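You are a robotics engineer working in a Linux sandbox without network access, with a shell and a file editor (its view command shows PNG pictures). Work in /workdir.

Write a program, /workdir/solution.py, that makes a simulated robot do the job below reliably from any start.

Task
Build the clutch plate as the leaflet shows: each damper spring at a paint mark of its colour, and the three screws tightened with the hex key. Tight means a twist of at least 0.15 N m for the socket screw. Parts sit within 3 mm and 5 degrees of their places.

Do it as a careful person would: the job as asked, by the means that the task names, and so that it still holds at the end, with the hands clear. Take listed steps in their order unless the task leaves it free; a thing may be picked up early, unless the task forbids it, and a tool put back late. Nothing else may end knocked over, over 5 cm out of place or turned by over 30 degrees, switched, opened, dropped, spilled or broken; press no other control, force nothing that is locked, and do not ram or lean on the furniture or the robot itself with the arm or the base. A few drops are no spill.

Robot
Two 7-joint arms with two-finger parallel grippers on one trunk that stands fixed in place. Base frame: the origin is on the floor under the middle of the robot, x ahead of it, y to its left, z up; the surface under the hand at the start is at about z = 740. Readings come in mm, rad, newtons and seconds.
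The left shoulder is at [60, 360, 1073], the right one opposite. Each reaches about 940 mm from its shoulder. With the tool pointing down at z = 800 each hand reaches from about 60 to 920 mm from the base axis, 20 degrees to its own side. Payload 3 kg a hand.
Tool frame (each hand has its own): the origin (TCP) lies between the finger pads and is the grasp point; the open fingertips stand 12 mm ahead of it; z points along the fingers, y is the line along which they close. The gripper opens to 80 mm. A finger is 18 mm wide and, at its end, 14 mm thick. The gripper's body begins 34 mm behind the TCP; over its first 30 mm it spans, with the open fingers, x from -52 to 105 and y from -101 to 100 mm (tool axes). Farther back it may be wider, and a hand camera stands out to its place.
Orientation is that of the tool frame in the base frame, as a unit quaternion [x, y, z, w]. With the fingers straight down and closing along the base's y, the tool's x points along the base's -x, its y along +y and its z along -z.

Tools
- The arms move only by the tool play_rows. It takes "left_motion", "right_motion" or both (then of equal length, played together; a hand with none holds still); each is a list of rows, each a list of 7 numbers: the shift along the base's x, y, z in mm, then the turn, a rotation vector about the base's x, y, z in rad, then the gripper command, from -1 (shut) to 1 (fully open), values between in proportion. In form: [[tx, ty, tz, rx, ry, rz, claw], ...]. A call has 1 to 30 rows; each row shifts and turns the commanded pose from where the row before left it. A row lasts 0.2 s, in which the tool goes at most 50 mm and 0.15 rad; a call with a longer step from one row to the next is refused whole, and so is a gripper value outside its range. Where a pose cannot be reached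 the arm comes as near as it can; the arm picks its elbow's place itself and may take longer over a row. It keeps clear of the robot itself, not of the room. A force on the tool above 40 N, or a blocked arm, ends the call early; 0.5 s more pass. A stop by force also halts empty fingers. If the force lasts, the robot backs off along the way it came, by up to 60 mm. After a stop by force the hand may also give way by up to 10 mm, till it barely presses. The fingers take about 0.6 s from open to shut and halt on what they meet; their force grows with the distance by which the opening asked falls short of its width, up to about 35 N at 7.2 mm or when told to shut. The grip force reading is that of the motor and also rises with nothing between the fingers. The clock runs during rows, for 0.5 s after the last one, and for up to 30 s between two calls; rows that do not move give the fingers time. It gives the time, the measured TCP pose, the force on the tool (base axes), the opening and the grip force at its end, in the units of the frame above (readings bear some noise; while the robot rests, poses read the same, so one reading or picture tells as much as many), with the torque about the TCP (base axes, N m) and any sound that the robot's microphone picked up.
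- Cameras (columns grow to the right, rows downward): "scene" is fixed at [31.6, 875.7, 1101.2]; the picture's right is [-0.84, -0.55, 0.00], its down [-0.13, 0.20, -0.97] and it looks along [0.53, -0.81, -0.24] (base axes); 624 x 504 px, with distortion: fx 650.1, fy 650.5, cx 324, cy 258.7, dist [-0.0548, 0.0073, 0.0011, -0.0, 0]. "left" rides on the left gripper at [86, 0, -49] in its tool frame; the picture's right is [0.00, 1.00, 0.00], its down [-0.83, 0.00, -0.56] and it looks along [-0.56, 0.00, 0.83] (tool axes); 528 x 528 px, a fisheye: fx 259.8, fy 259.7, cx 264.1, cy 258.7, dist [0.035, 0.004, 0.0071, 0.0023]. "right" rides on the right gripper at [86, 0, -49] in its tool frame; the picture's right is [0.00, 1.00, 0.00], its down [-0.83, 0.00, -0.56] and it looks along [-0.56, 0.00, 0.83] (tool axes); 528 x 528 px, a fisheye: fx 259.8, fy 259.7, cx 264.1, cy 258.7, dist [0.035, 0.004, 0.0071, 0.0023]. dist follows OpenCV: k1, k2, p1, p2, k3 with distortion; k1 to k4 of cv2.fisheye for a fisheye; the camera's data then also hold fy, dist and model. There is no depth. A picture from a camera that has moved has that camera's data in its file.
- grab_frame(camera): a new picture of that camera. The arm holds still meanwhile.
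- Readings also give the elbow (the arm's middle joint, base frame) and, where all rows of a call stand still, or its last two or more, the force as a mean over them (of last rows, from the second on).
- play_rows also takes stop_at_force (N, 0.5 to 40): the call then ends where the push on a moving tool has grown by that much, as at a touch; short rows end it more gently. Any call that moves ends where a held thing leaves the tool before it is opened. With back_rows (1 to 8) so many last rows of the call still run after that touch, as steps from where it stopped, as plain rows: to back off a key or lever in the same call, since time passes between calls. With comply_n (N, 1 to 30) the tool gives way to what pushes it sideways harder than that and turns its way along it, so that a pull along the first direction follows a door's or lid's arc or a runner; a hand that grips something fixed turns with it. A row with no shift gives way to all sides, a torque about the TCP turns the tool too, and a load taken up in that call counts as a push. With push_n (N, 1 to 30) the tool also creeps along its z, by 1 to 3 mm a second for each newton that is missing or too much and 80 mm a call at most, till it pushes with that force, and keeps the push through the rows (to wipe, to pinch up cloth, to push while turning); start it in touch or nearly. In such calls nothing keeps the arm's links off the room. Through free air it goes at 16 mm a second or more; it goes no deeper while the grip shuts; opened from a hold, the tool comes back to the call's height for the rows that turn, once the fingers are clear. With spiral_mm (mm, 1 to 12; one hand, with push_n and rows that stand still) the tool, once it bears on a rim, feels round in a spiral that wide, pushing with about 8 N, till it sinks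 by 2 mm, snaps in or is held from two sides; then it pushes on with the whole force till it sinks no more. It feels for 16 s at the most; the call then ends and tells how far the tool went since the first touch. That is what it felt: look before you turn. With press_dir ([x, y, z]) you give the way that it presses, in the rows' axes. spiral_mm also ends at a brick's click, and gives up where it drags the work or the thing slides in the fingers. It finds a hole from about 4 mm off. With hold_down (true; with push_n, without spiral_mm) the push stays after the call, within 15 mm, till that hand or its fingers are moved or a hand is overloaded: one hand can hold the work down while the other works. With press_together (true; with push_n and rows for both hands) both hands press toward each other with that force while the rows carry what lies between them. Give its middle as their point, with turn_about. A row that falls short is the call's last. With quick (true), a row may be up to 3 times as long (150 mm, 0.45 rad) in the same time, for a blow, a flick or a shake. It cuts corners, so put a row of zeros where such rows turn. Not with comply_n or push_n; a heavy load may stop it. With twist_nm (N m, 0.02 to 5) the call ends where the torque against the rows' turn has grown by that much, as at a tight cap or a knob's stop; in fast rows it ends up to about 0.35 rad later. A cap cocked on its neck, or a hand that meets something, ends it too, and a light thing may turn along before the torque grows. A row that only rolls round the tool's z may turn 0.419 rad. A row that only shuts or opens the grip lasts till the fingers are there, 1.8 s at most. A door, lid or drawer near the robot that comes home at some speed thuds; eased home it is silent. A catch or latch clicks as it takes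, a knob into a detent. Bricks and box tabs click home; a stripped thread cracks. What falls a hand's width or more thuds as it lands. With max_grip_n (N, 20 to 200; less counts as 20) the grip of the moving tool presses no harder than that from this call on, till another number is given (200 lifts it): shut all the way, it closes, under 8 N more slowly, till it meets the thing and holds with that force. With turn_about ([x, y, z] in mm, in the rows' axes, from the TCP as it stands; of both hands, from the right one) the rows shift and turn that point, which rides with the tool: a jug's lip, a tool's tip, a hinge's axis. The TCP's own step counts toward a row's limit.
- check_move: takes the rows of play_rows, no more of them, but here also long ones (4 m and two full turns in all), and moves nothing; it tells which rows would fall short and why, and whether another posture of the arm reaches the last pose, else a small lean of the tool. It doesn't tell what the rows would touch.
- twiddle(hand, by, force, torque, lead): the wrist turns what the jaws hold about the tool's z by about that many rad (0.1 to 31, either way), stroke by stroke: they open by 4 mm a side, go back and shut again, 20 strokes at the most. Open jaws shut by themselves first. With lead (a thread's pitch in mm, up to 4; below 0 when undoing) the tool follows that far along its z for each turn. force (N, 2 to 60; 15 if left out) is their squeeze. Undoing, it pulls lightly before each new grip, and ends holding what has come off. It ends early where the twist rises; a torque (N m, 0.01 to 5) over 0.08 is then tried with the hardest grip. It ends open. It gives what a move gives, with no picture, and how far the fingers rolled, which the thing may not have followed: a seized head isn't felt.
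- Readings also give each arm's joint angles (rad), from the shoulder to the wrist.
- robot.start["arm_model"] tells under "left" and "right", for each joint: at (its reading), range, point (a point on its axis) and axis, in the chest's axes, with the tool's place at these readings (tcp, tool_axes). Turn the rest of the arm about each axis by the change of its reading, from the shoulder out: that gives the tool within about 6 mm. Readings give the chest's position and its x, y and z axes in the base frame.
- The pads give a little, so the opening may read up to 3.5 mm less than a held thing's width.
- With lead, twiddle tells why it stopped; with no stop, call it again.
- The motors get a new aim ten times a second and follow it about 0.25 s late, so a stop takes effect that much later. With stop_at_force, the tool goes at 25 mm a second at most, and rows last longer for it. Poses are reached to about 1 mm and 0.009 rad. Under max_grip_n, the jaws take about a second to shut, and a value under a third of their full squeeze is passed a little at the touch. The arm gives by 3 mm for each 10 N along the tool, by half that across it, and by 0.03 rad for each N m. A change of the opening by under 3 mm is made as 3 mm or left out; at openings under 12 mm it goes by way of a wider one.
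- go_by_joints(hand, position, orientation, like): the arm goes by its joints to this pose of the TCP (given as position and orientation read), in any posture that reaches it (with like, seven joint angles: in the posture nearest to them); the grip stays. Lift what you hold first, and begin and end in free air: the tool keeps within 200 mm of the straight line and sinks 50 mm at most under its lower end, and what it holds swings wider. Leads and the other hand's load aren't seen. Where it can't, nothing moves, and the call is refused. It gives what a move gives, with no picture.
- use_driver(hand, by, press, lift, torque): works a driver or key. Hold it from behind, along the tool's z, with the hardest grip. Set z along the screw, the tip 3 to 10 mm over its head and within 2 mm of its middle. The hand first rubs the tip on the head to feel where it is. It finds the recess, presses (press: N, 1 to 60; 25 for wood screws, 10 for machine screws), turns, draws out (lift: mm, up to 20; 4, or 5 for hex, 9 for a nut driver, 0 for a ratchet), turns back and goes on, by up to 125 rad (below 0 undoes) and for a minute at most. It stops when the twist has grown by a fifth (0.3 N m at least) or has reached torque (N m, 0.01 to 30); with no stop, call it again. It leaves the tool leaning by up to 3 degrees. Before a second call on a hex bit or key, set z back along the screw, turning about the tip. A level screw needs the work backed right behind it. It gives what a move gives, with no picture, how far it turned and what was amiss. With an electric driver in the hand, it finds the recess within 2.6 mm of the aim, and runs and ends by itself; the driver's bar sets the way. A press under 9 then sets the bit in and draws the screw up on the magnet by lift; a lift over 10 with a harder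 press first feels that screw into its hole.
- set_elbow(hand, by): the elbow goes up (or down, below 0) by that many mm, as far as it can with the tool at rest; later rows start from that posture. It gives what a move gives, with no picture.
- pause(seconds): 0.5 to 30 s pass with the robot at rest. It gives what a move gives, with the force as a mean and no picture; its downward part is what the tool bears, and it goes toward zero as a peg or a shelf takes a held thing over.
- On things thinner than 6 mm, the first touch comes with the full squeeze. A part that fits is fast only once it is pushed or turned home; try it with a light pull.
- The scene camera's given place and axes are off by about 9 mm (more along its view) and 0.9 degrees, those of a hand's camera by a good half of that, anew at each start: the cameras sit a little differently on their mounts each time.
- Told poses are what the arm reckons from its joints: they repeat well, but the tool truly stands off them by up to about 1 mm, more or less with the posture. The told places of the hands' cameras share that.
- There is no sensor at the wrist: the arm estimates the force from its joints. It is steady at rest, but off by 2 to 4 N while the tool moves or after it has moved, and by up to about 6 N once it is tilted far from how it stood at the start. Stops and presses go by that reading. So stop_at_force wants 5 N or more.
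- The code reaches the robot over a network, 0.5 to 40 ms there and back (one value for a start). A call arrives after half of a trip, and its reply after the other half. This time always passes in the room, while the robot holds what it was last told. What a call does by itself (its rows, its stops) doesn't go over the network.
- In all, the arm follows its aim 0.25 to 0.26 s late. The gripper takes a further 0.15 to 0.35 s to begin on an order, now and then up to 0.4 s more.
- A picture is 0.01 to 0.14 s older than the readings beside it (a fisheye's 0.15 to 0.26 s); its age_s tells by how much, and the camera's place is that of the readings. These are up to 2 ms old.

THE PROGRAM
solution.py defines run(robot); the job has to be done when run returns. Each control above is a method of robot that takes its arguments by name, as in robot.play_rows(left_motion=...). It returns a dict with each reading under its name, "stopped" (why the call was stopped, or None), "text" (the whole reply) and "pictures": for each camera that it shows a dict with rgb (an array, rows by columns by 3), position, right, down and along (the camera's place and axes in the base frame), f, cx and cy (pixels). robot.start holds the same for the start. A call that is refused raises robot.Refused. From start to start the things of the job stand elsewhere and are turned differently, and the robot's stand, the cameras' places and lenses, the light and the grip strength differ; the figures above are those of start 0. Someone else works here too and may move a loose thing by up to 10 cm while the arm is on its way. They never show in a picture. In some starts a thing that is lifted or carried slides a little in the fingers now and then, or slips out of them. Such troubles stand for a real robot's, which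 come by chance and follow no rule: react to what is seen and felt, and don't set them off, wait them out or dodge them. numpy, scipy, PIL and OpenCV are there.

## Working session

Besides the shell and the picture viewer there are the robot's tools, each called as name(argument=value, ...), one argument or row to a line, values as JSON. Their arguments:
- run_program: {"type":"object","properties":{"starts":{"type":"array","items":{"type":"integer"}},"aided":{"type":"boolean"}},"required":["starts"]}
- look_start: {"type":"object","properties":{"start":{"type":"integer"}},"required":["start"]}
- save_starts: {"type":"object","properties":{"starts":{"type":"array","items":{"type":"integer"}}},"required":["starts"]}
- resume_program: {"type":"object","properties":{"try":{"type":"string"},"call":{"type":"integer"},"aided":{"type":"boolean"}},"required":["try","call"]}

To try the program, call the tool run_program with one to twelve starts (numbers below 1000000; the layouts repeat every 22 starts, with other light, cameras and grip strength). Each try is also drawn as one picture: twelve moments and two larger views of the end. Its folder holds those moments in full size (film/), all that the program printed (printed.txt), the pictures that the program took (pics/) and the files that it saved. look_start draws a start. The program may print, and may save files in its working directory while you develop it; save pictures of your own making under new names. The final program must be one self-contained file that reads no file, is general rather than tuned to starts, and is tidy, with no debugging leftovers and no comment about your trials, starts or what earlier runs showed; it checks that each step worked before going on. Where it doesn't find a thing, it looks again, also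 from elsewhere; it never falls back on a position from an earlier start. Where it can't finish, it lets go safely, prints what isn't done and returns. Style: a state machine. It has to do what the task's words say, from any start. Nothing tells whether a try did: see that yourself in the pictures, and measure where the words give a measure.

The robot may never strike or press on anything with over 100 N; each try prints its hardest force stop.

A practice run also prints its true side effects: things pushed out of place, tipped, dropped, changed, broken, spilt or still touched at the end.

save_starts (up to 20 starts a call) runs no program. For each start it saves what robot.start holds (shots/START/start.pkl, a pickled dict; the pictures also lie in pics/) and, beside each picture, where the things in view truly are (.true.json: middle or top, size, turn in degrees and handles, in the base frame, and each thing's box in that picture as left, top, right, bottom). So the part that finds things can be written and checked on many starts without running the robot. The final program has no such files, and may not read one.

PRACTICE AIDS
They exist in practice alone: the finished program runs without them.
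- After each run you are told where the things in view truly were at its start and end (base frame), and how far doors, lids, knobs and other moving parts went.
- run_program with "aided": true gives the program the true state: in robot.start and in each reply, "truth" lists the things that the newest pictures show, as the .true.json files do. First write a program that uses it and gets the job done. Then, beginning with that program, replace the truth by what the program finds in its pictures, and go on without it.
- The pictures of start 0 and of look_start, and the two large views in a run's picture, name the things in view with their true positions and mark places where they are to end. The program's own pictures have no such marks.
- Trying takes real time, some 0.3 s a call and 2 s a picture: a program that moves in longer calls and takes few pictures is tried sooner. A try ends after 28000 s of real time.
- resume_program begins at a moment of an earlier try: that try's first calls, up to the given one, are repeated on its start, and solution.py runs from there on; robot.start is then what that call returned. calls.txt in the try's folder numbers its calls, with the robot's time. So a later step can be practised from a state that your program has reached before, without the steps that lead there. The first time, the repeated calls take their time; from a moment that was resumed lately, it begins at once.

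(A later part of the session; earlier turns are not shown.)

View /workdir/v/sc0.png

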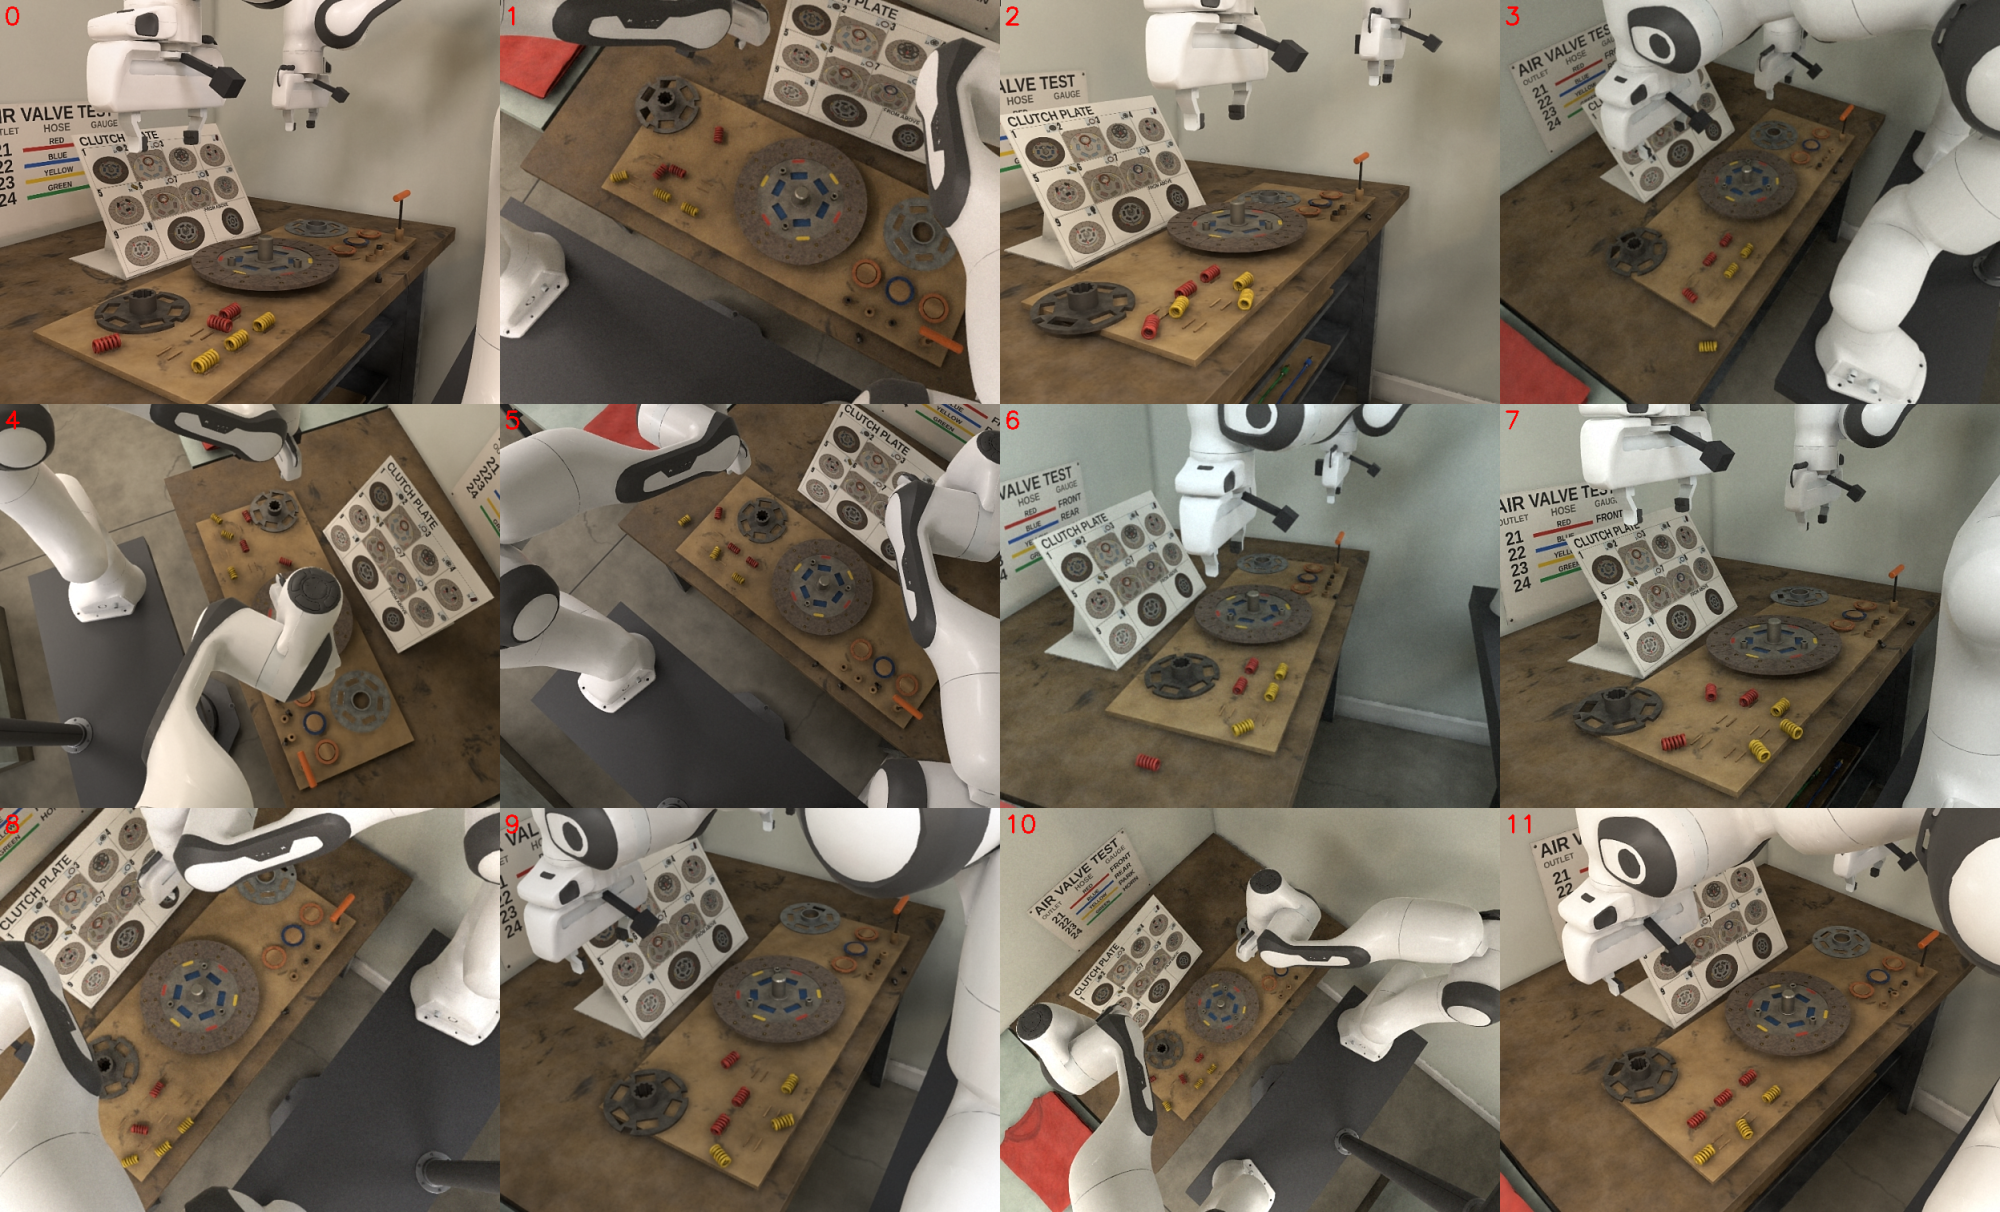

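View /workdir/v/a.png

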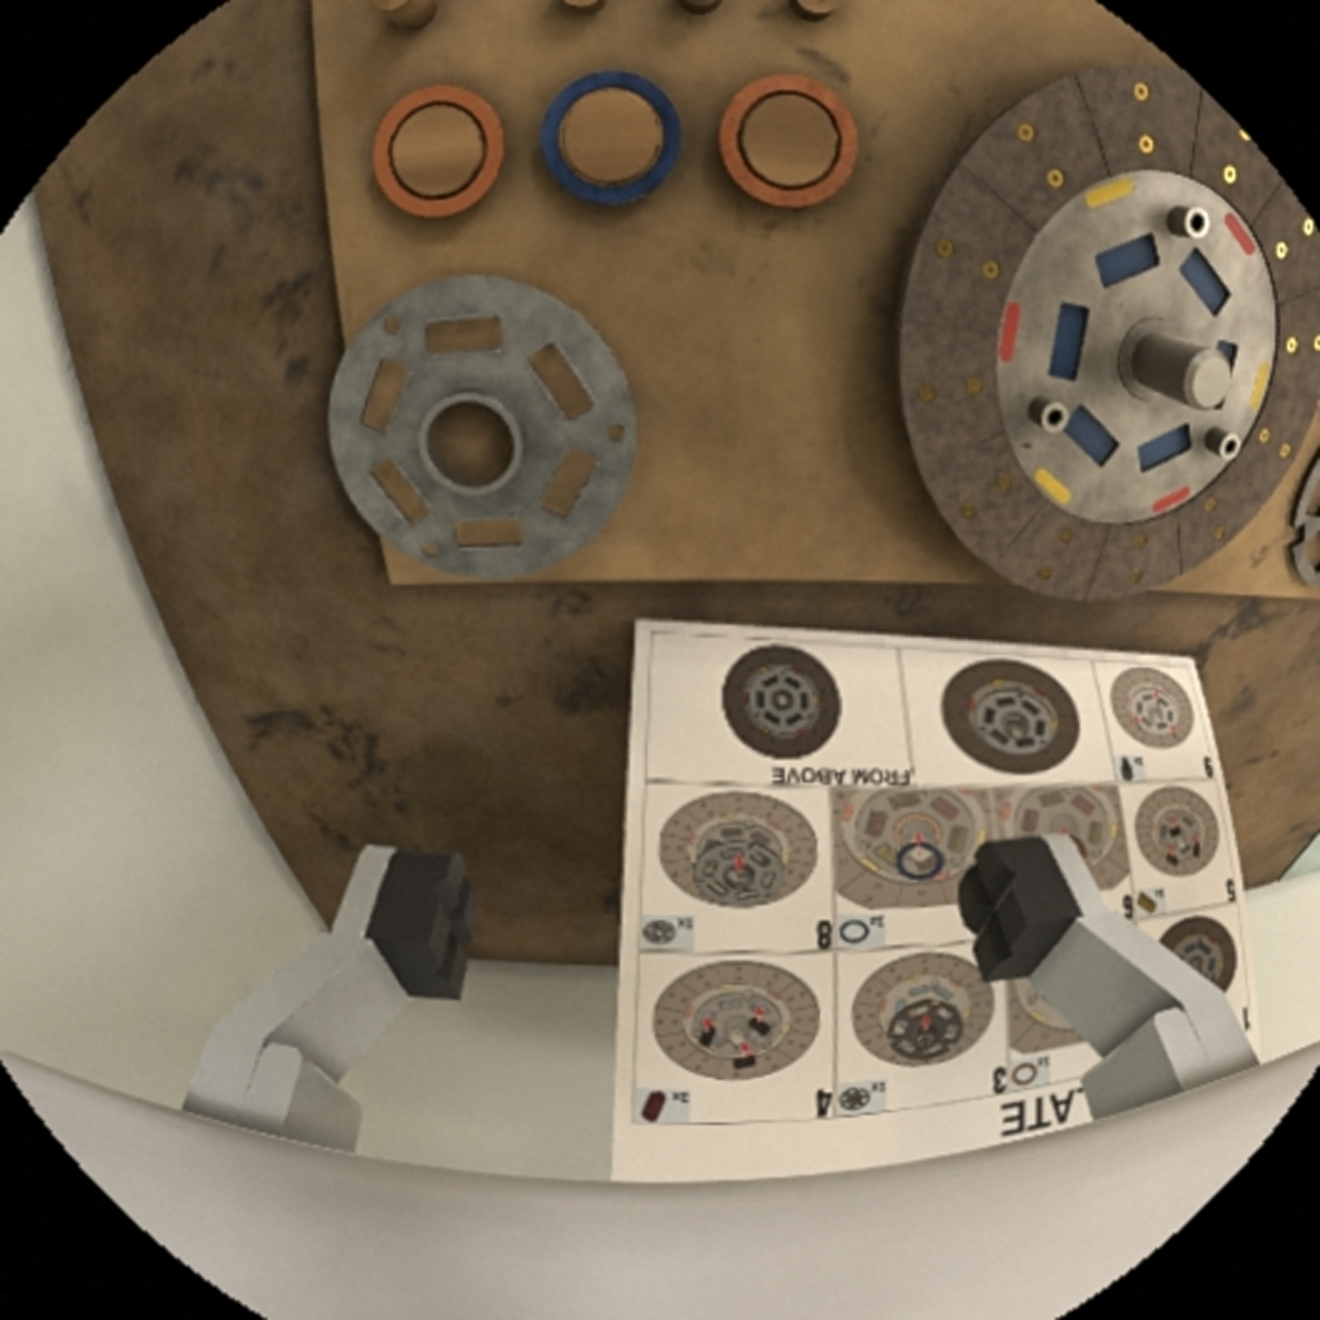

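look_start(
  start=1,
)

```text
clock: 0.0
left_position: [587.2, 177.5, 1011.7]
left_orientation: [0.0, 1.0, 0.0, 0.0]
left_ft_force: [0.0, 0.0, 0.0]
left_moment: [0.01, 0.0, -0.01]
left_width: 80.1
left_gripper_force: 0.0
left_joint angles: [0.209, 0.094, 0.126, 2.112, -0.014, 0.935, 0.344]
left_elbow: [167.0, 327.0, 1379.9]
right_position: [578.7, -297.0, 1088.7]
right_orientation: [-0.001, 1.0, 0.0, 0.0]
right_ft_force: [0.0, 0.0, 0.0]
right_moment: [0.0, 0.03, 0.01]
right_width: 80.1
right_gripper_force: 0.0
right_joint angles: [0.084, -0.087, 0.037, 2.126, 0.003, 1.105, 0.117]
right_elbow: [114.0, -351.9, 1395.0]
chest position: [0.1, -0.1, 1073.0]
chest axes: [[1.0, 0.0004, 0.0], [-0.0004, 1.0, 0.0], [0.0, 0.0, 1.0]]
pictures: runs/003_start1/pics/000_scene.png, runs/003_start1/pics/000_right.png, runs/003_start1/pics/000_left.png
```

```bash
cd /workdir; cat > solution.py <<'EOF'
import numpy as np, pickle, cv2
from scipy.spatial.transform import Rotation as Rot
CAM_T=np.array([86.,0,-49])
CAM_R=np.array([[0,1,0],[-0.829,0,-0.559],[-0.559,0,0.829]]).T
class A:
    def __init__(s,robot):
        s.r=robot; s.last=robot.start; s.n=0; s.claw={'left':1,'right':1}
    def pose(s,h):
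        return np.array(s.last[h+'_position']),Rot.from_quat(s.last[h+'_orientation'])
    def go(s,h,p,R):
        p0,R0=s.pose(h)
        d=np.array(p)-p0; w=(R*R0.inv()).as_rotvec()
        n=int(max(1,np.ceil(np.linalg.norm(d)/40),np.ceil(np.linalg.norm(w)/0.14)))
        rows=[list(map(float,[*(d/n),*(w/n),s.claw[h]]))]*n
        for i in range(0,n,30):
            s.last=s.r.play_rows(**{h+'_motion':rows[i:i+30]})
        print(h,np.round(p),s.last[h+'_position'],s.last['stopped'],list(s.last.get('pictures',{})), s.last[h+'_joint angles'])
    def shot(s,h,name):
        r=s.r.grab_frame(camera=h)
        pickle.dump(r,open(f'{name}.pkl','wb'))
        return r
def D(yaw=0,pitch=0):
    return Rot.from_euler('z',yaw,degrees=True)*Rot.from_euler('y',pitch,degrees=True)*Rot.from_quat([0,1,0,0])
def run(robot):
    a=A(robot)
    print(robot.start.get('truth'))
    r=a.shot('right','t0'); print(r.keys()); print(r['text'])
    a.go('left',[480,480,1080],D())
    # leaflet
    for i,(p,pit) in enumerate([([720,-60,1020],-20),([720,15,1020],-20),([720,95,1020],-20),([690,95,930],-20),([690,15,930],-20),([690,-60,930],-20)]):
        a.go('right',p,D(0,pit)); a.shot('right',f'leaf{i}')
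    a.go('right',[547,70,1000],D()); a.shot('right','disc0')
    a.go('right',[547,70,880],D()); a.shot('right','disc1')
    a.go('right',[580,70,900],D(0,34)); a.shot('right','disc2')
    a.go('right',[500,-200,950],D(0,0))
    a.go('right',[611,-266,830],D(0,0)); a.shot('right','cover')
    a.go('right',[473,-150,820],D(0,0)); a.shot('right','rings')
    a.go('right',[405,-130,800],D(0,0)); a.shot('right','screws')
    a.go('right',[359,-36,800],D(0,0)); a.shot('right','screws2')
    a.go('right',[359,-36,950],D(0,0))
    a.go('right',[403,-280,920],D(0,0)); a.shot('right','key')
    a.go('right',[420,-200,950],D(0,20)); a.shot('right','all')
    a.go('left',[607,332,840],D(0,0)); a.shot('left','hub')
    a.go('left',[440,320,820],D(0,0)); r=a.shot('left','springs')
    print(a.last['text'])
EOF
```

```text
(no output)
```

run_program(
  starts=[0],
  aided=true,
)

```text
start 0: the program ran to its end; ended at 33 s after 38 calls; force stops 0; side effects: none; picture: runs/004_start0/film.png
truly, at the start (base frame, mm): splined hub middle [607.0, 332.0, 768.0], turned -90.0 degrees; damper cover middle [611.0, -266.0, 759.0], turned -179.0 degrees; friction washer middle [473.0, -120.0, 761.0], turned -90.0 degrees; friction washer middle [473.0, -270.0, 761.0], turned -90.0 degrees; blue preload ring middle [473.0, -195.0, 761.0], turned -90.0 degrees; red damper spring middle [560.0, 445.0, 762.0], turned -109.0 degrees; yellow damper spring middle [421.0, 405.0, 762.0], turned -90.0 degrees; red damper spring middle [472.0, 310.0, 762.0], turned -180.0 degrees; yellow damper spring middle [421.0, 337.0, 762.0], turned -90.0 degrees; red damper spring middle [483.0, 269.0, 762.0], turned -90.0 degrees; yellow damper spring middle [421.0, 269.0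, 762.0], turned -90.0 degrees; socket screw middle [359.0, -36.0, 750.0], turned 148.0 degrees; socket screw middle [405.0, -158.0, 763.0], turned -90.0 degrees; socket screw middle [357.0, -198.0, 750.0], turned -165.0 degrees; long hex key middle [403.0, -280.0, 810.0], turned -90.0 degrees; clutch plate leaflet middle [836.0, 15.0, 873.0], turned -94.0 degrees
truly, at the end (base frame, mm): splined hub middle [607.0, 332.0, 768.0], turned -90.0 degrees; damper cover middle [611.0, -266.0, 759.0], turned -179.0 degrees; friction washer middle [473.0, -120.0, 761.0], turned -90.0 degrees; friction washer middle [473.0, -270.0, 761.0], turned -90.0 degrees; blue preload ring middle [473.0, -195.0, 761.0], turned -90.0 degrees; red damper spring middle [560.0, 445.0, 762.0], turned -109.0 degrees; yellow damper spring middle [421.0, 405.0, 762.0], turned -90.0 degrees; red damper spring middle [472.0, 310.0, 762.0], turned -180.0 degrees; yellow damper spring middle [421.0, 337.0, 762.0], turned -90.0 degrees; red damper spring middle [483.0, 269.0, 762.0], turned -90.0 degrees; yellow damper spring middle [421.0, 269.0, 762.0], turned -90.0 degrees; socket screw middle [359.0, -36.0, 750.0], turned 148.0 degrees; socket screw middle [405.0, -158.0, 763.0], turned -90.0 degrees; socket screw middle [357.0, -198.0, 750.0], turned -165.0 degrees; long hex key middle [403.0, -280.0, 810.0], turned -90.0 degrees; lined clutch disc middle [547.0, 70.0, 788.0], turned -90.0 degrees
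   95 1020] [719.8, 94.5, 1020.2] None [] [0.6, 0.728, 0.058, 1.211, -0.305, 0.939, 0.784]
right [690  95 930] [690.3, 95.8, 929.2] None [] [0.632, 0.738, 0.028, 1.428, -0.353, 0.721, 0.894]
right [690  15 930] [689.9, 14.5, 930.8] None [] [0.534, 0.59, 0.024, 1.684, -0.347, 0.595, 0.81]
right [690 -60 930] [690.5, -59.3, 929.3] None [] [0.436, 0.494, 0.021, 1.855, -0.326, 0.501, 0.723]
right [ 547   70 1000] [548.3, 69.5, 1000.0] None [] [0.543, 0.379, 0.202, 1.749, -0.091, 1.021, 0.773]
right [547  70 880] [546.2, 70.2, 880.2] None [] [0.557, 0.548, 0.182, 1.819, -0.124, 0.791, 0.803]
right [580  70 900] [580.2, 70.2, 900.8] None [] [0.436, 0.969, 0.276, 1.028, 0.113, 1.648, 0.63]
right [ 500 -200  950] [500.3, -198.8, 949.6] None [] [0.195, -0.049, 0.155, 2.475, 0.017, 0.716, 0.339]
right [ 611 -266  830] [610.4, -266.7, 830.9] None [] [0.099, 0.424, 0.066, 2.189, -0.056, 0.527, 0.206]
right [ 473 -150  820] [472.8, -149.6, 819.4] None [] [0.344, 0.265, 0.112, 2.519, -0.103, 0.356, 0.55]
right [ 405 -130  800] [405.2, -130.7, 800.0] None [] [0.433, 0.243, 0.127, 2.66, -0.119, 0.246, 0.674]
right [359 -36 800] [359.6, -36.6, 799.7] None [] [0.637, 0.288, 0.157, 2.574, -0.141, 0.288, 0.923]
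right [359 -36 950] [358.1, -34.4, 950.3] None [] [0.593, -0.129, 0.237, 2.564, 0.054, 0.703, 0.789]
right [ 403 -280  920] [402.5, -281.2, 920.6] None [] [0.312, -0.319, -0.096, 2.864, -0.056, 0.593, 0.265]
right [ 420 -200  950] [420.5, -200.0, 949.8] None [] [0.419, -0.094, -0.051, 2.478, 0.134, 1.086, 0.284]
left [607 332 840] [607.1, 331.7, 841.0] None [] [0.019, 0.377, 0.03, 2.231, -0.021, 0.531, 0.068]
left [440 320 820] [439.3, 320.9, 819.2] None [] [0.052, 0.113, 0.045, 2.78, -0.023, 0.243, 0.12]
clock: 32.7
left_position: [439.3, 320.9, 819.2]
left_orientation: [-0.001, 1.0, 0.0, 0.003]
left_ft_force: [1.8, 0.4, -2.1]
left_moment: [0.0, 0.18, 0.04]
left_width: 80.1
left_gripper_force: 0.1
left_joint angles: [0.052, 0.113, 0.045, 2.78, -0.023, 0.243, 0.12]
left_elbow: [177.0, 350.0, 1377.9]
right_position: [420.4, -200.7, 950.0]
right_orientation: [0.0, 0.985, 0.001, -0.173]
right_ft_force: [-0.7, 0.4, -0.2]
right_moment: [-0.05, 0.14, -0.11]
right_width: 80.1
right_gripper_force: 0.0
right_joint angles: [0.417, -0.096, -0.052, 2.478, 0.134, 1.086, 0.284]
right_elbow: [108.9, -343.0, 1395.0]
left joints allow a turn about the tool's z of: [4.538, -2.094]
chest position: [-0.1, 0.1, 1073.0]
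chest axes: [[1.0, 0.0, -0.0001], [0.0, 1.0, 0.0], [0.0001, 0.0, 1.0]]
```

```bash
cd /workdir; ls runs/004_start0 runs/004_start0/*/ | head -80; head -c 2500 runs/004_start0/printed.txt | tail -c 600; grep -n "dict_keys" -A22 runs/004_start0/printed.txt | cut -c1-400; head -5 runs/004_start0/calls.txt | cut -c1-300
```

```text
runs/004_start0:
all.pkl
calls.txt
cover.pkl
disc0.pkl
disc1.pkl
disc2.pkl
film
film.png
hub.pkl
key.pkl
leaf0.pkl
leaf1.pkl
leaf2.pkl
leaf3.pkl
leaf4.pkl
leaf5.pkl
pics
printed.txt
rings.pkl
screws.pkl
screws2.pkl
solution.py
springs.pkl
t0.pkl

runs/004_start0/film/:
00_0s.png
01_6s.png
02_6s.png
03_11s.png
04_11s.png
05_17s.png
06_17s.png
07_23s.png
08_23s.png
09_29s.png
10_29s.png
11_33s.png

runs/004_start0/pics/:
000_left.json
000_left.png
000_right.json
000_right.png
000_scene.json
000_scene.png
001_right.json
001_right.png
004_right.json
004_right.png
006_right.json
006_right.png
008_right.json
008_right.png
011_right.json
011_right.png
013_right.json
013_right.png
015_right.json
015_right.png
018_right.json
018_right.png
020_right.json
020_right.png
022_right.json
022_right.png
026_right.json
026_right.png
028_right.json
028_right.png
030_right.json
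030_right.png
033_right.json
033_right.png
036_right.json
036_right.png
039_right.json
039_right.png
041_left.json
3.0]}, {'name': 'socket screw', 'centre': [357.0, -198.0, 750.0], 'size': [13.0, 13.0, 20.0], 'yaw': -165.0, 'tilt': 180, 'foot_top_z': [740.0, 760.0]}, {'name': 'long hex key', 'centre': [403.0, -280.0, 810.0], 'size': [80.0, 16.0, 116.0], 'yaw': -90.0, 'tilt': 0, 'foot_top_z': [752.0, 868.0]}, {'name': 'clutch plate leaflet', 'centre': [836.0, 15.0, 873.0], 'size': [420.0, 193.0, 265.0], 'yaw': -94.0, 'tilt': 0, 'foot_top_z': [740.0, 1005.0]}]
dict_keys(['stopped', 'text', 'taken', 'truth', 'pictures'])
taken
left [ 480  480 1080] [479.5, 480.0, 1079.3] None [] [-0.155, -0.344, -0.115, 2.4122:dict_keys(['stopped', 'text', 'taken', 'truth', 'pictures'])
3-taken
4-left [ 480  480 1080] [479.5, 480.0, 1079.3] None [] [-0.155, -0.344, -0.115, 2.412, -0.042, 1.073, -0.244]
5-right [ 720  -60 1020] [719.0, -59.3, 1020.3] None [] [0.407, 0.44, 0.049, 1.691, -0.264, 0.716, 0.625]
6-right [ 720   15 1020] [720.6, 14.7, 1020.1] None [] [0.499, 0.559, 0.056, 1.497, -0.291, 0.805, 0.712]
7-right [ 720   95 1020] [719.8, 94.5, 1020.2] None [] [0.6, 0.728, 0.058, 1.211, -0.305, 0.939, 0.784]
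8-right [690  95 930] [690.3, 95.8, 929.2] None [] [0.632, 0.738, 0.028, 1.428, -0.353, 0.721, 0.894]
9-right [690  15 930] [689.9, 14.5, 930.8] None [] [0.534, 0.59, 0.024, 1.684, -0.347, 0.595, 0.81]
10-right [690 -60 930] [690.5, -59.3, 929.3] None [] [0.436, 0.494, 0.021, 1.855, -0.326, 0.501, 0.723]
11-right [ 547   70 1000] [548.3, 69.5, 1000.0] None [] [0.543, 0.379, 0.202, 1.749, -0.091, 1.021, 0.773]
12-right [547  70 880] [546.2, 70.2, 880.2] None [] [0.557, 0.548, 0.182, 1.819, -0.124, 0.791, 0.803]
13-right [580  70 900] [580.2, 70.2, 900.8] None [] [0.436, 0.969, 0.276, 1.028, 0.113, 1.648, 0.63]
14-right [ 500 -200  950] [500.3, -198.8, 949.6] None [] [0.195, -0.049, 0.155, 2.475, 0.017, 0.716, 0.339]
15-right [ 611 -266  830] [610.4, -266.7, 830.9] None [] [0.099, 0.424, 0.066, 2.189, -0.056, 0.527, 0.206]
16-right [ 473 -150  820] [472.8, -149.6, 819.4] None [] [0.344, 0.265, 0.112, 2.519, -0.103, 0.356, 0.55]
17-right [ 405 -130  800] [405.2, -130.7, 800.0] None [] [0.433, 0.243, 0.127, 2.66, -0.119, 0.246, 0.674]
18-right [359 -36 800] [359.6, -36.6, 799.7] None [] [0.637, 0.288, 0.157, 2.574, -0.141, 0.288, 0.923]
19-right [359 -36 950] [358.1, -34.4, 950.3] None [] [0.593, -0.129, 0.237, 2.564, 0.054, 0.703, 0.789]
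20-right [ 403 -280  920] [402.5, -281.2, 920.6] None [] [0.312, -0.319, -0.096, 2.864, -0.056, 0.593, 0.265]
21-right [ 420 -200  950] [420.5, -200.0, 949.8] None [] [0.419, -0.094, -0.051, 2.478, 0.134, 1.086, 0.284]
22-left [607 332 840] [607.1, 331.7, 841.0] None [] [0.019, 0.377, 0.03, 2.231, -0.021, 0.531, 0.068]
23-left [440 320 820] [439.3, 320.9, 819.2] None [] [0.052, 0.113, 0.045, 2.78, -0.023, 0.243, 0.12]
24-clock: 32.7
1 0.1 s grab_frame
2 1.2 s play_rows
3 2.5 s play_rows
4 2.5 s grab_frame
5 3.4 s play_rows
```

View /workdir/runs/003_start1/pics/000_scene.png

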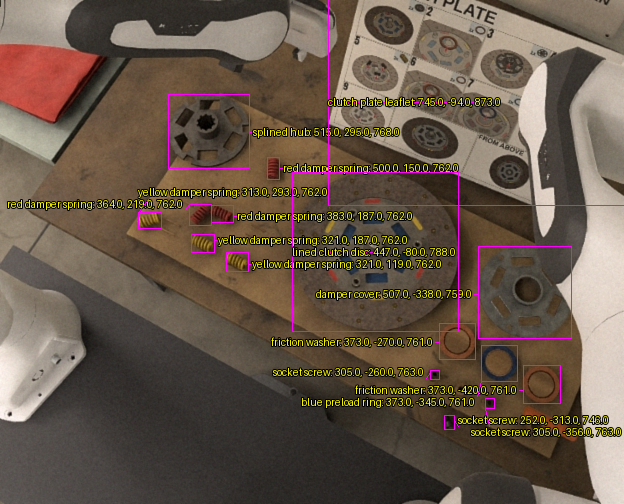

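```bash
cd /workdir; mkdir -p dev; cat > dev/u.py <<'EOF'
import numpy as np, cv2, pickle, json, glob, os
from PIL import Image
def load(path):
    if path.endswith('.pkl'):
        r=pickle.load(open(path,'rb'))
        return list(r['pictures'].values())[0]
    d=json.load(open(path[:-4]+'.json'))
    d={k:(np.array(v) if isinstance(v,list) else v) for k,v in d.items()}
    d['rgb']=np.array(Image.open(path).convert('RGB'))
    return d
def proj(p,X):
    X=np.asarray(X,float)-p['position']
    x,y,z=X@p['right'],X@p['down'],X@p['along']
    k=p['dist']
    if p['model']=='fisheye':
        r=np.hypot(x,y)+1e-9; t=np.arctan2(r,z); t2=t*t
        td=t*(1+t2*(k[0]+t2*(k[1]+t2*(k[2]+t2*k[3]))))
        return np.stack([p['cx']+p['f']*td*x/r,p['cy']+p['fy']*td*y/r],-1)
    x=x/z;y=y/z;r2=x*x+y*y;g=1+r2*(k[0]+r2*(k[1]+r2*k[4]))
    return np.stack([p['cx']+p['f']*(x*g+2*k[2]*x*y+k[3]*(r2+2*x*x)),p['cy']+p['fy']*(y*g+k[2]*(r2+2*y*y)+2*k[3]*x*y)],-1)
def ray(p,uv):
    uv=np.asarray(uv,float); x=(uv[...,0]-p['cx'])/p['f']; y=(uv[...,1]-p['cy'])/p['fy']
    td=np.hypot(x,y)+1e-9; t=td.copy(); k=p['dist']
    for _ in range(12):
        t2=t*t; t=td/(1+t2*(k[0]+t2*(k[1]+t2*(k[2]+t2*k[3]))))
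    s=np.sin(t)/td
    return (x*s)[...,None]*p['right']+(y*s)[...,None]*p['down']+np.cos(t)[...,None]*p['along']
def hit(p,uv,z):
    d=ray(p,uv); return p['position']+d*((z-p['position'][2])/d[...,2])[...,None]
def plane(p,o,ex,ey,w,h,s):
    u=(np.arange(int(w*s))-(int(w*s)-1)/2)/s; v=(np.arange(int(h*s))-(int(h*s)-1)/2)/s
    X=np.array(o,float)+u[None,:,None]*np.array(ex,float)+v[:,None,None]*np.array(ey,float)
    m=proj(p,X).astype(np.float32)
    return cv2.remap(p['rgb'],m[...,0],m[...,1],cv2.INTER_CUBIC)
def ortho(p,c,w,h,s,grid=0):
    """image right=+y, down=+x"""
    im=plane(p,c,[0,1,0],[1,0,0],w,h,s)
    if grid:
        H,W=im.shape[:2]
        for k in range(-40,41):
            x=int(round((W-1)/2+k*grid*s)); y=int(round((H-1)/2+k*grid*s))
            if 0<=x<W: im[::6,x]=(0,255,255) if k else (255,0,255)
            if 0<=y<H: im[y,::6]=(0,255,255) if k else (255,0,255)
    return im
def gam(im,g=0.7): return (255*(im/255.)**g).astype(np.uint8)
def save(im,n='a'): Image.fromarray(im).save(f'/workdir/v/{n}.png')
def up(im,f): return cv2.resize(im,None,fx=f,fy=f,interpolation=cv2.INTER_CUBIC)
def tile(ims,n):
    H=max(i.shape[0] for i in ims); W=max(i.shape[1] for i in ims)
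    ims=[np.pad(i if i.ndim==3 else np.dstack([i]*3),((0,H-i.shape[0]+2),(0,W-i.shape[1]+2),(0,0))) for i in ims]
    while len(ims)%n: ims.append(np.zeros_like(ims[0]))
    return np.vstack([np.hstack(ims[i:i+n]) for i in range(0,len(ims),n)])
def label(im,t):
    im=np.ascontiguousarray(im); cv2.putText(im,str(t),(3,14),0,0.5,(0,255,0),1); return im
EOF
cd dev; python3 -c "
from u import *
d='../runs/004_start0/'
save(tile([load(d+f'leaf{i}.pkl')['rgb'][::-1,::-1] for i in [2,1,0,3,4,5]],3))
"
```

```text
(no output)
```

View /workdir/v/a.png

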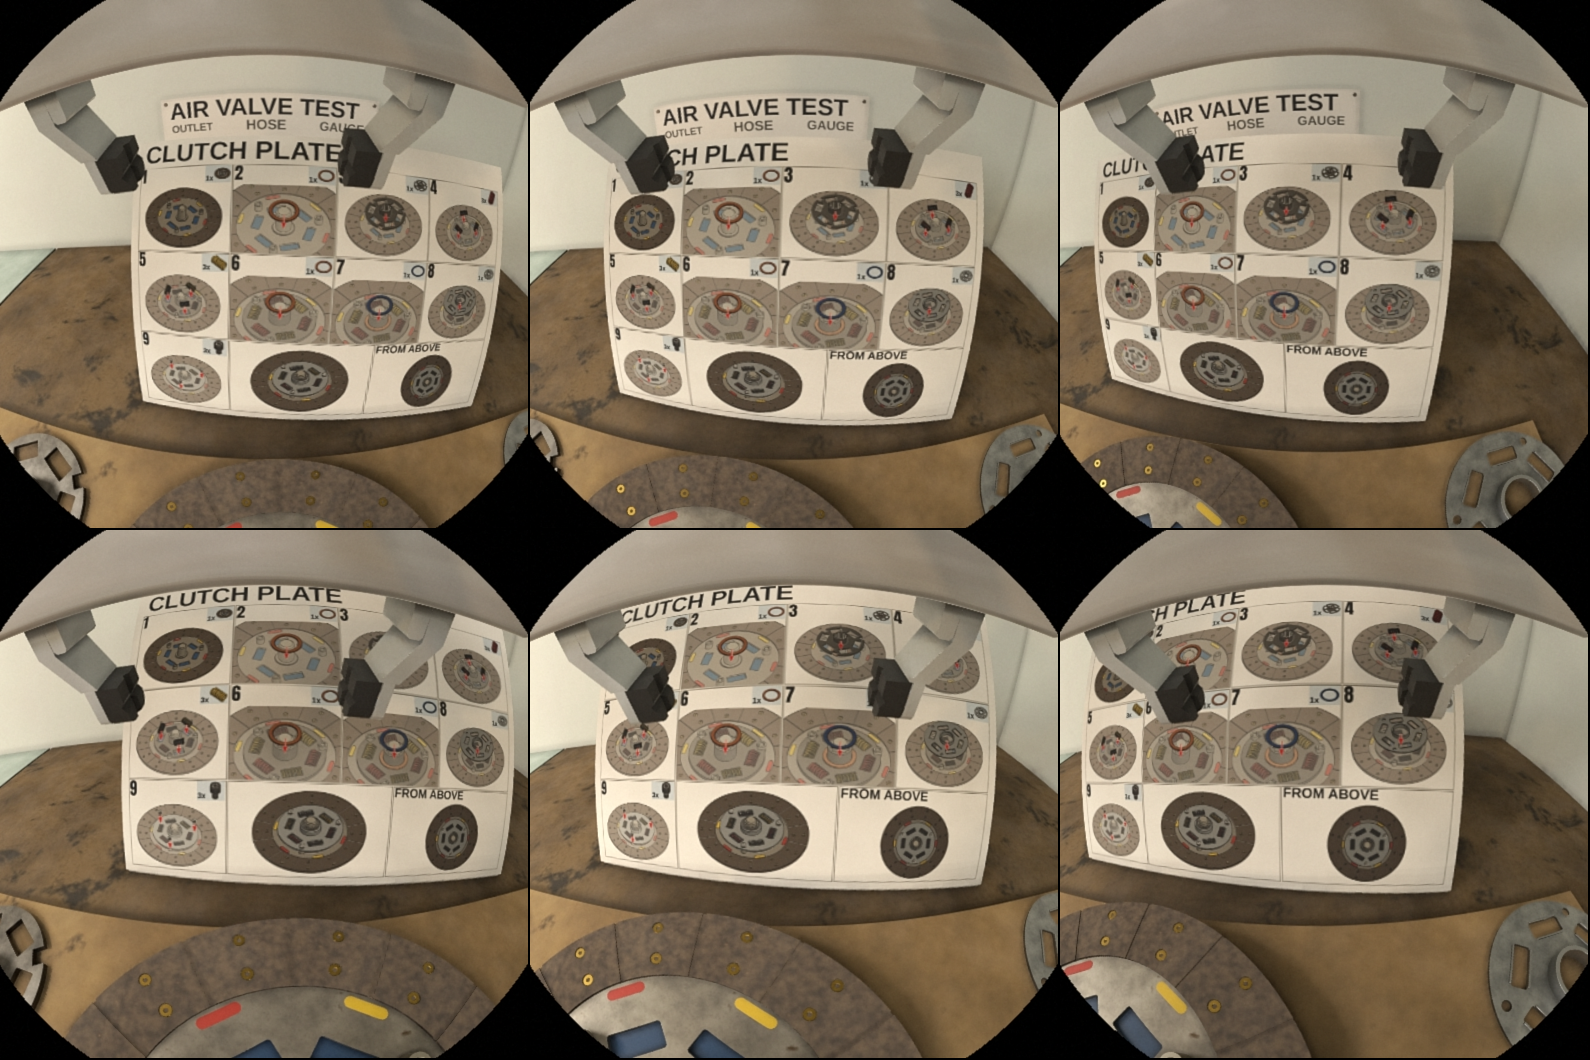

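```bash
cd /workdir/dev; python3 -c "
from u import *
d='../runs/004_start0/'
save(gam(tile([load(d+f'{i}.pkl')['rgb'] for i in ['disc1','disc2','cover','rings','screws','screws2','key','hub','springs']],3),0.8))
save(gam(tile([ortho(load(d+'disc2.pkl'),[547,70,790],190,190,4,10),ortho(load(d+'hub.pkl'),[607,332,757],190,190,4,10)],2),0.7),'b')
"
```

```text
(no output)
```

View /workdir/v/a.png

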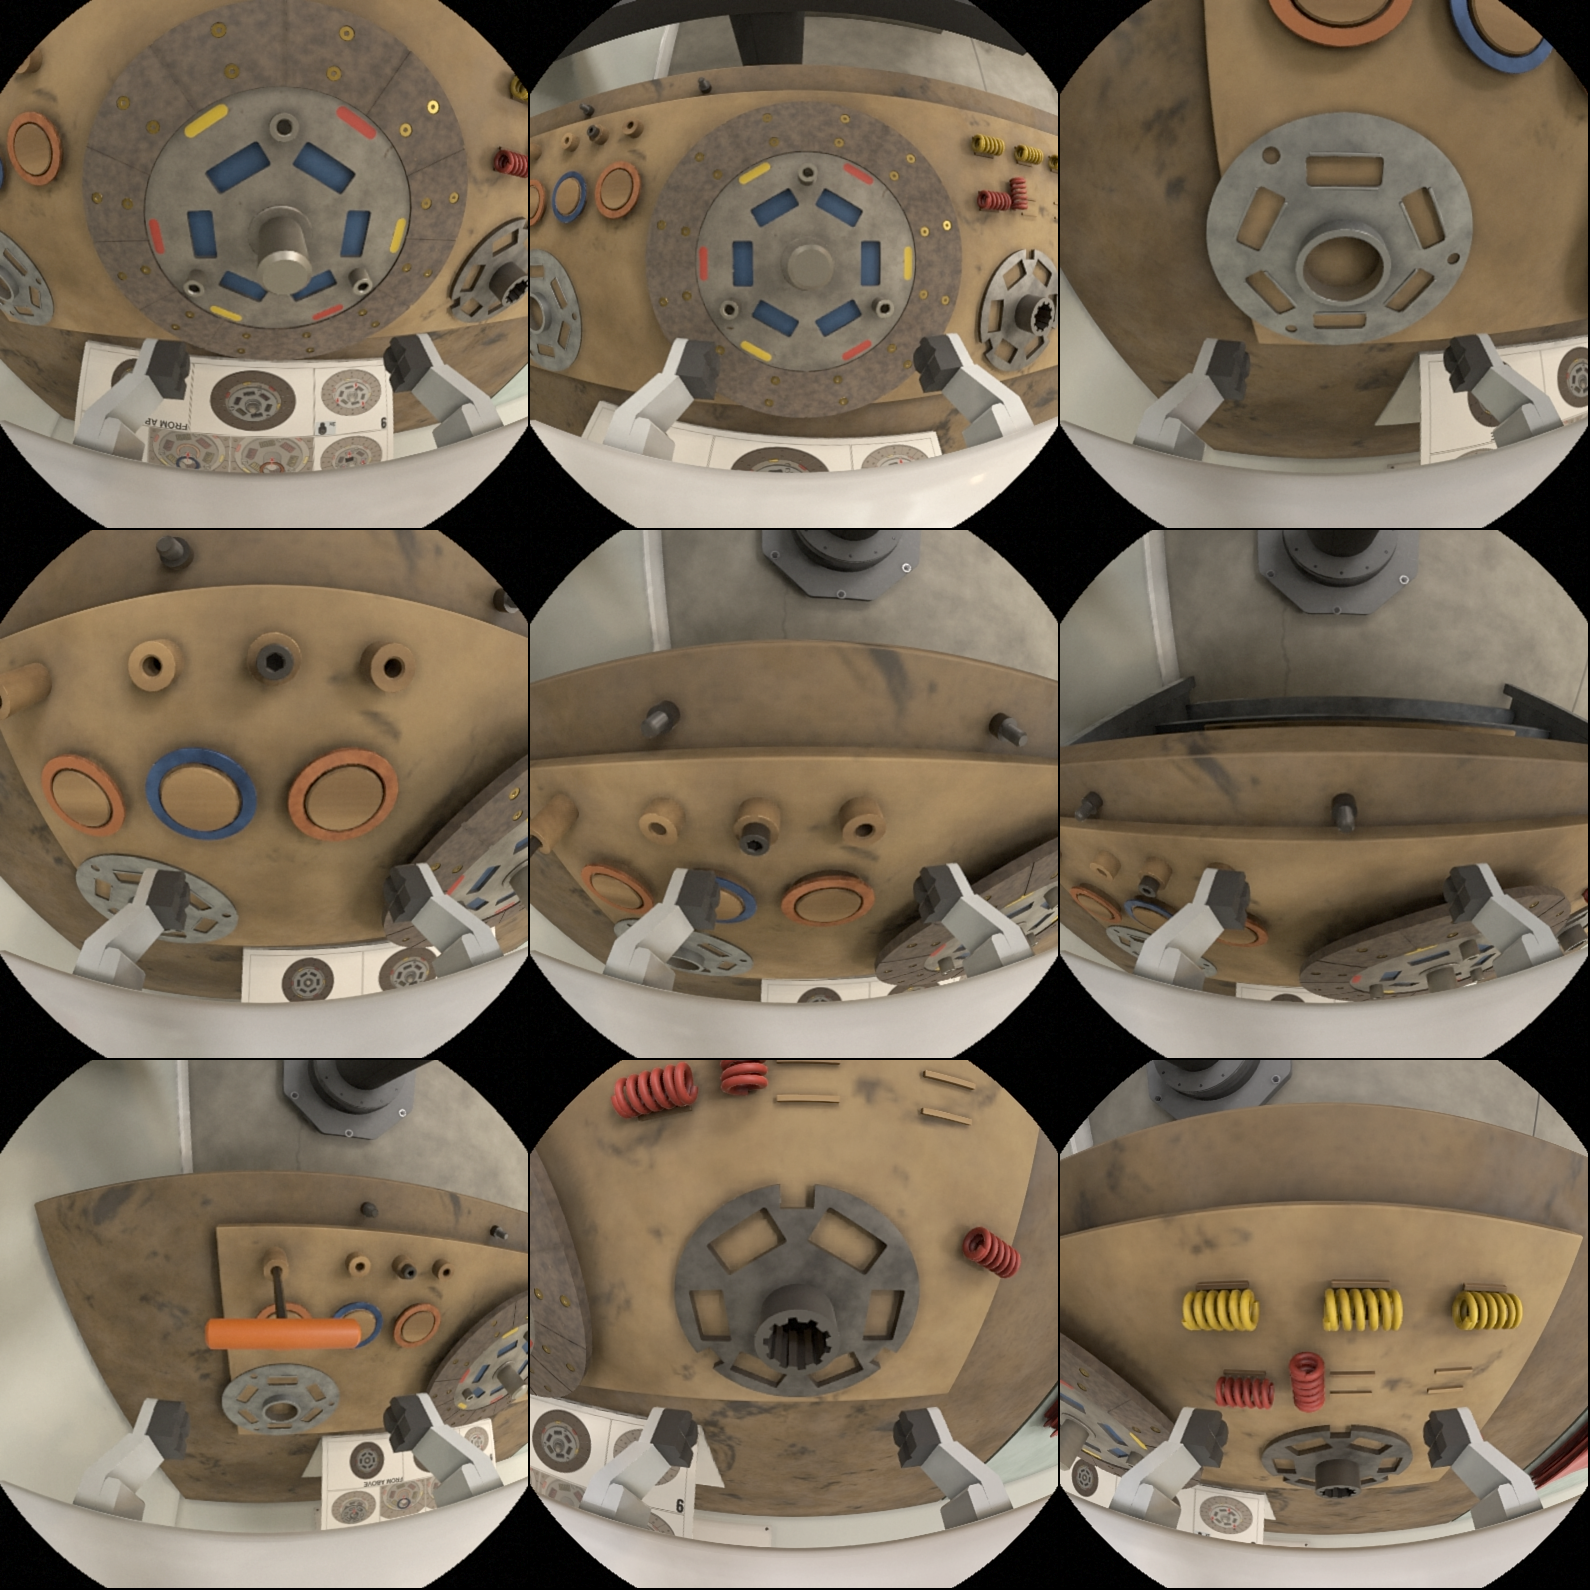

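View /workdir/v/b.png

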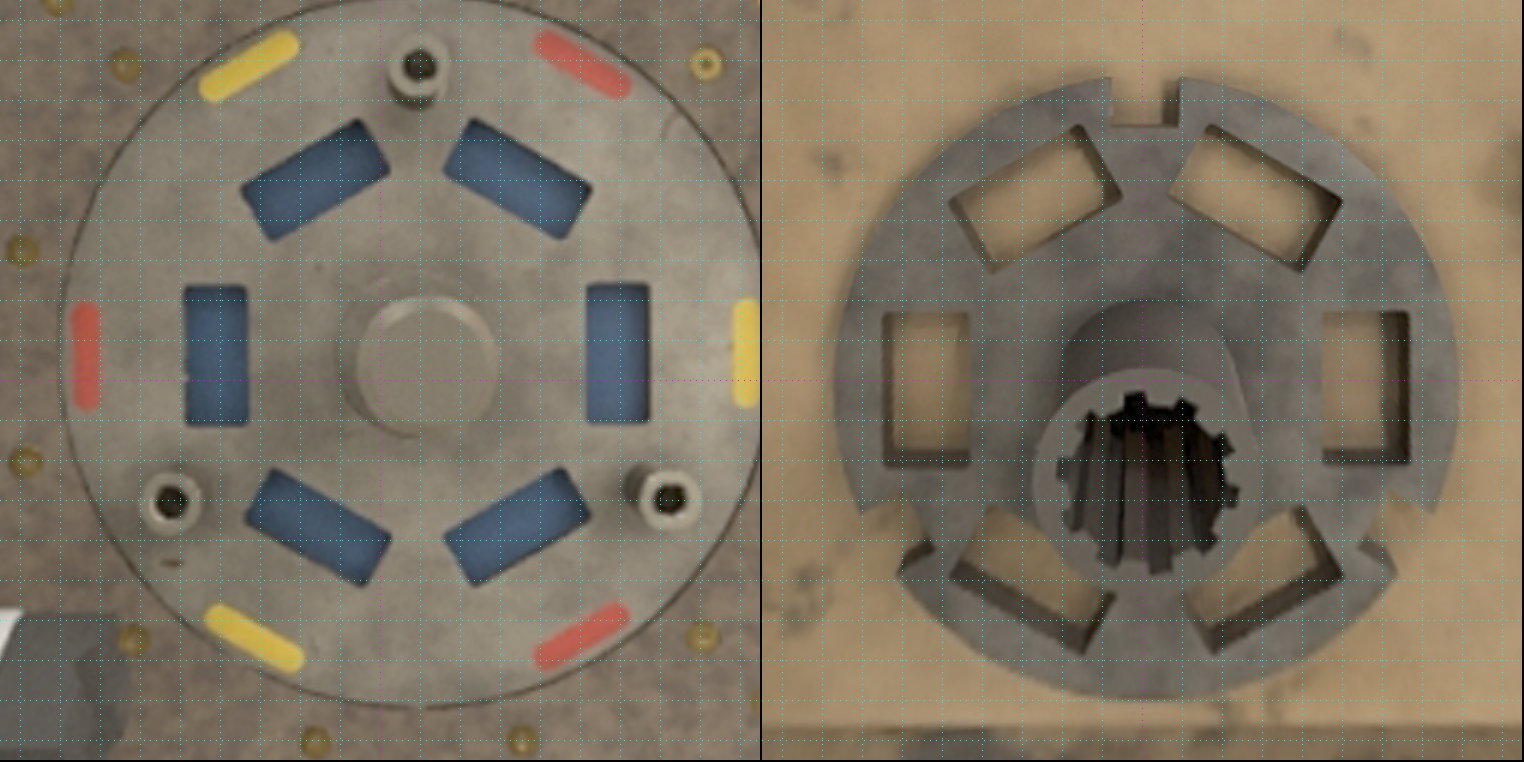

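```bash
cd /workdir; cat > dev/base.py <<'EOF'
import numpy as np, pickle, cv2
from scipy.spatial.transform import Rotation as Rot
class A:
    def __init__(s,robot):
        s.r=robot; s.last=robot.start; s.n=0
        s.claw={h:min(1,robot.start[h+'_width']/40-1) for h in('left','right')}
        s.cmd={h:s.pose(h) for h in('left','right')}
    def pose(s,h):
        return np.array(s.last[h+'_position']),Rot.from_quat(s.last[h+'_orientation'])
    def go(s,h,p,R=None,step=40,wait=2,quiet=False,**k):
        p0,R0=s.cmd[h]
        if R is None: R=R0
        d=np.array(p)-p0; w=(R*R0.inv()).as_rotvec()
        n=int(max(1,np.ceil(np.linalg.norm(d)/step),np.ceil(np.linalg.norm(w)/0.14)))
        rows=[list(map(float,[*(d/n),*(w/n),s.claw[h]]))]*n+[[0,0,0,0,0,0,s.claw[h]]]*wait
        for i in range(0,len(rows),30):
            s.last=s.r.play_rows(**{h+'_motion':rows[i:i+30]},**k)
            if s.last['stopped']: break
        s.cmd[h]=(np.array(p,float),R)
        e=s.pose(h)
        if not quiet: print(h,np.round(p,1),np.round(e[0]-p,1),np.round((e[1]*R.inv()).as_rotvec(),3),s.last['stopped'],s.last[h+'_ft_force'])
        if s.last['stopped']: s.cmd[h]=e
    def grip(s,h,w,**k):
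        s.claw[h]=float(np.clip(w/40-1,-1,1))
        s.last=s.r.play_rows(**{h+'_motion':[[0,0,0,0,0,0,s.claw[h]]]},**k)
        print('grip',h,w,s.last[h+'_width'],s.last[h+'_gripper_force'],s.last['stopped'],s.last[h+'_ft_force'])
    def shot(s,h,name):
        r=s.r.grab_frame(camera=h)
        r['state']={k:v for k,v in s.last.items() if k not in('pictures','text')}
        pickle.dump(r,open(f'{name}.pkl','wb'))
        return r
def D(yaw=0,pitch=0,roll=0):
    return Rot.from_euler('ZYX',[yaw,pitch,roll],degrees=True)*Rot.from_quat([0,1,0,0])
def axes(x,z):
    x=np.array(x,float);z=np.array(z,float);x/=np.linalg.norm(x);z/=np.linalg.norm(z)
    return Rot.from_matrix(np.c_[x,np.cross(z,x),z])
def aim(c,R,dist):
    return np.array(c)-R.apply(np.array([86,0,-49])+dist*np.array([-0.559,0,0.829]))
EOF
cat dev/base.py > solution.py; cat >> solution.py <<'EOF'
def run(robot):
    a=A(robot)
    a.go('left',[480,480,1080],D())
    a.go('right',[547,70,900],D(),wait=0)
    for i in range(3):
        a.last=robot.pause(seconds=0.5); print(a.last['right_position'],a.last['right_orientation'])
    for d in [0.2,0.2,0.2,0.5,0.5,1,1,-0.2,-0.2,-0.5,-1,-1,-1]:
        a.go('right',a.cmd['right'][0]+[d,d,0])
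    C=[547,70,790]
    for h in ['right','left']:
        sg=1 if h=='right' else -1
        for i,(yaw,pit,dist) in enumerate([(0,0,170),(0,20,230),(45,0,150),(90,0,160),(135,10,170),(60,20,200),(-45,0,150),(-90,0,170),(0,-20,200),(0,0,130)]):
            R=D(sg*yaw,pit); a.go(h,aim(C,R,dist)+[0,0,12],R,wait=4); a.shot(h,f'cal_{h}{i}')
        a.go(h,[500,-sg*300,1050],D())
    # look at fingers
    a.go('right',[480,-60,1050],axes([0,0,-1],[0,1,0]) * Rot.from_euler('y',30,degrees=True))
    print(a.last['text'])
    a.go('right',[480,-20,1000],D(-90,-45))
    a.go('left',[480,60,1060],D(90,-45),wait=4); a.shot('left','f0'); a.shot('right','f0r')
    a.go('left',[480,20,1040],D(90,-45),wait=4); a.shot('left','f1'); a.shot('right','f1r'); a.shot('scene','f1s')
    print(a.last['text'])
    a.grip('right',30); a.shot('left','f2'); a.shot('right','f2r')
    a.grip('right',0); a.shot('left','f3'); a.shot('right','f3r')
EOF
python3 - <<'EOF'
import sys; sys.path.insert(0,'/workdir/dev')
from base import *
print(D(-90,-45).as_matrix().round(2)); print(D(90,-45).as_matrix().round(2)); print(D(-90,45).as_matrix().round(2));print(D(90,45).as_matrix().round(2))
EOF
```

```text
[[-0.    1.    0.  ]
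 [ 0.71  0.   -0.71]
 [-0.71  0.   -0.71]]
[[-0.   -1.    0.  ]
 [-0.71  0.    0.71]
 [-0.71  0.   -0.71]]
[[-0.    1.   -0.  ]
 [ 0.71  0.    0.71]
 [ 0.71  0.   -0.71]]
[[-0.   -1.   -0.  ]
 [-0.71  0.   -0.71]
 [ 0.71  0.   -0.71]]
```

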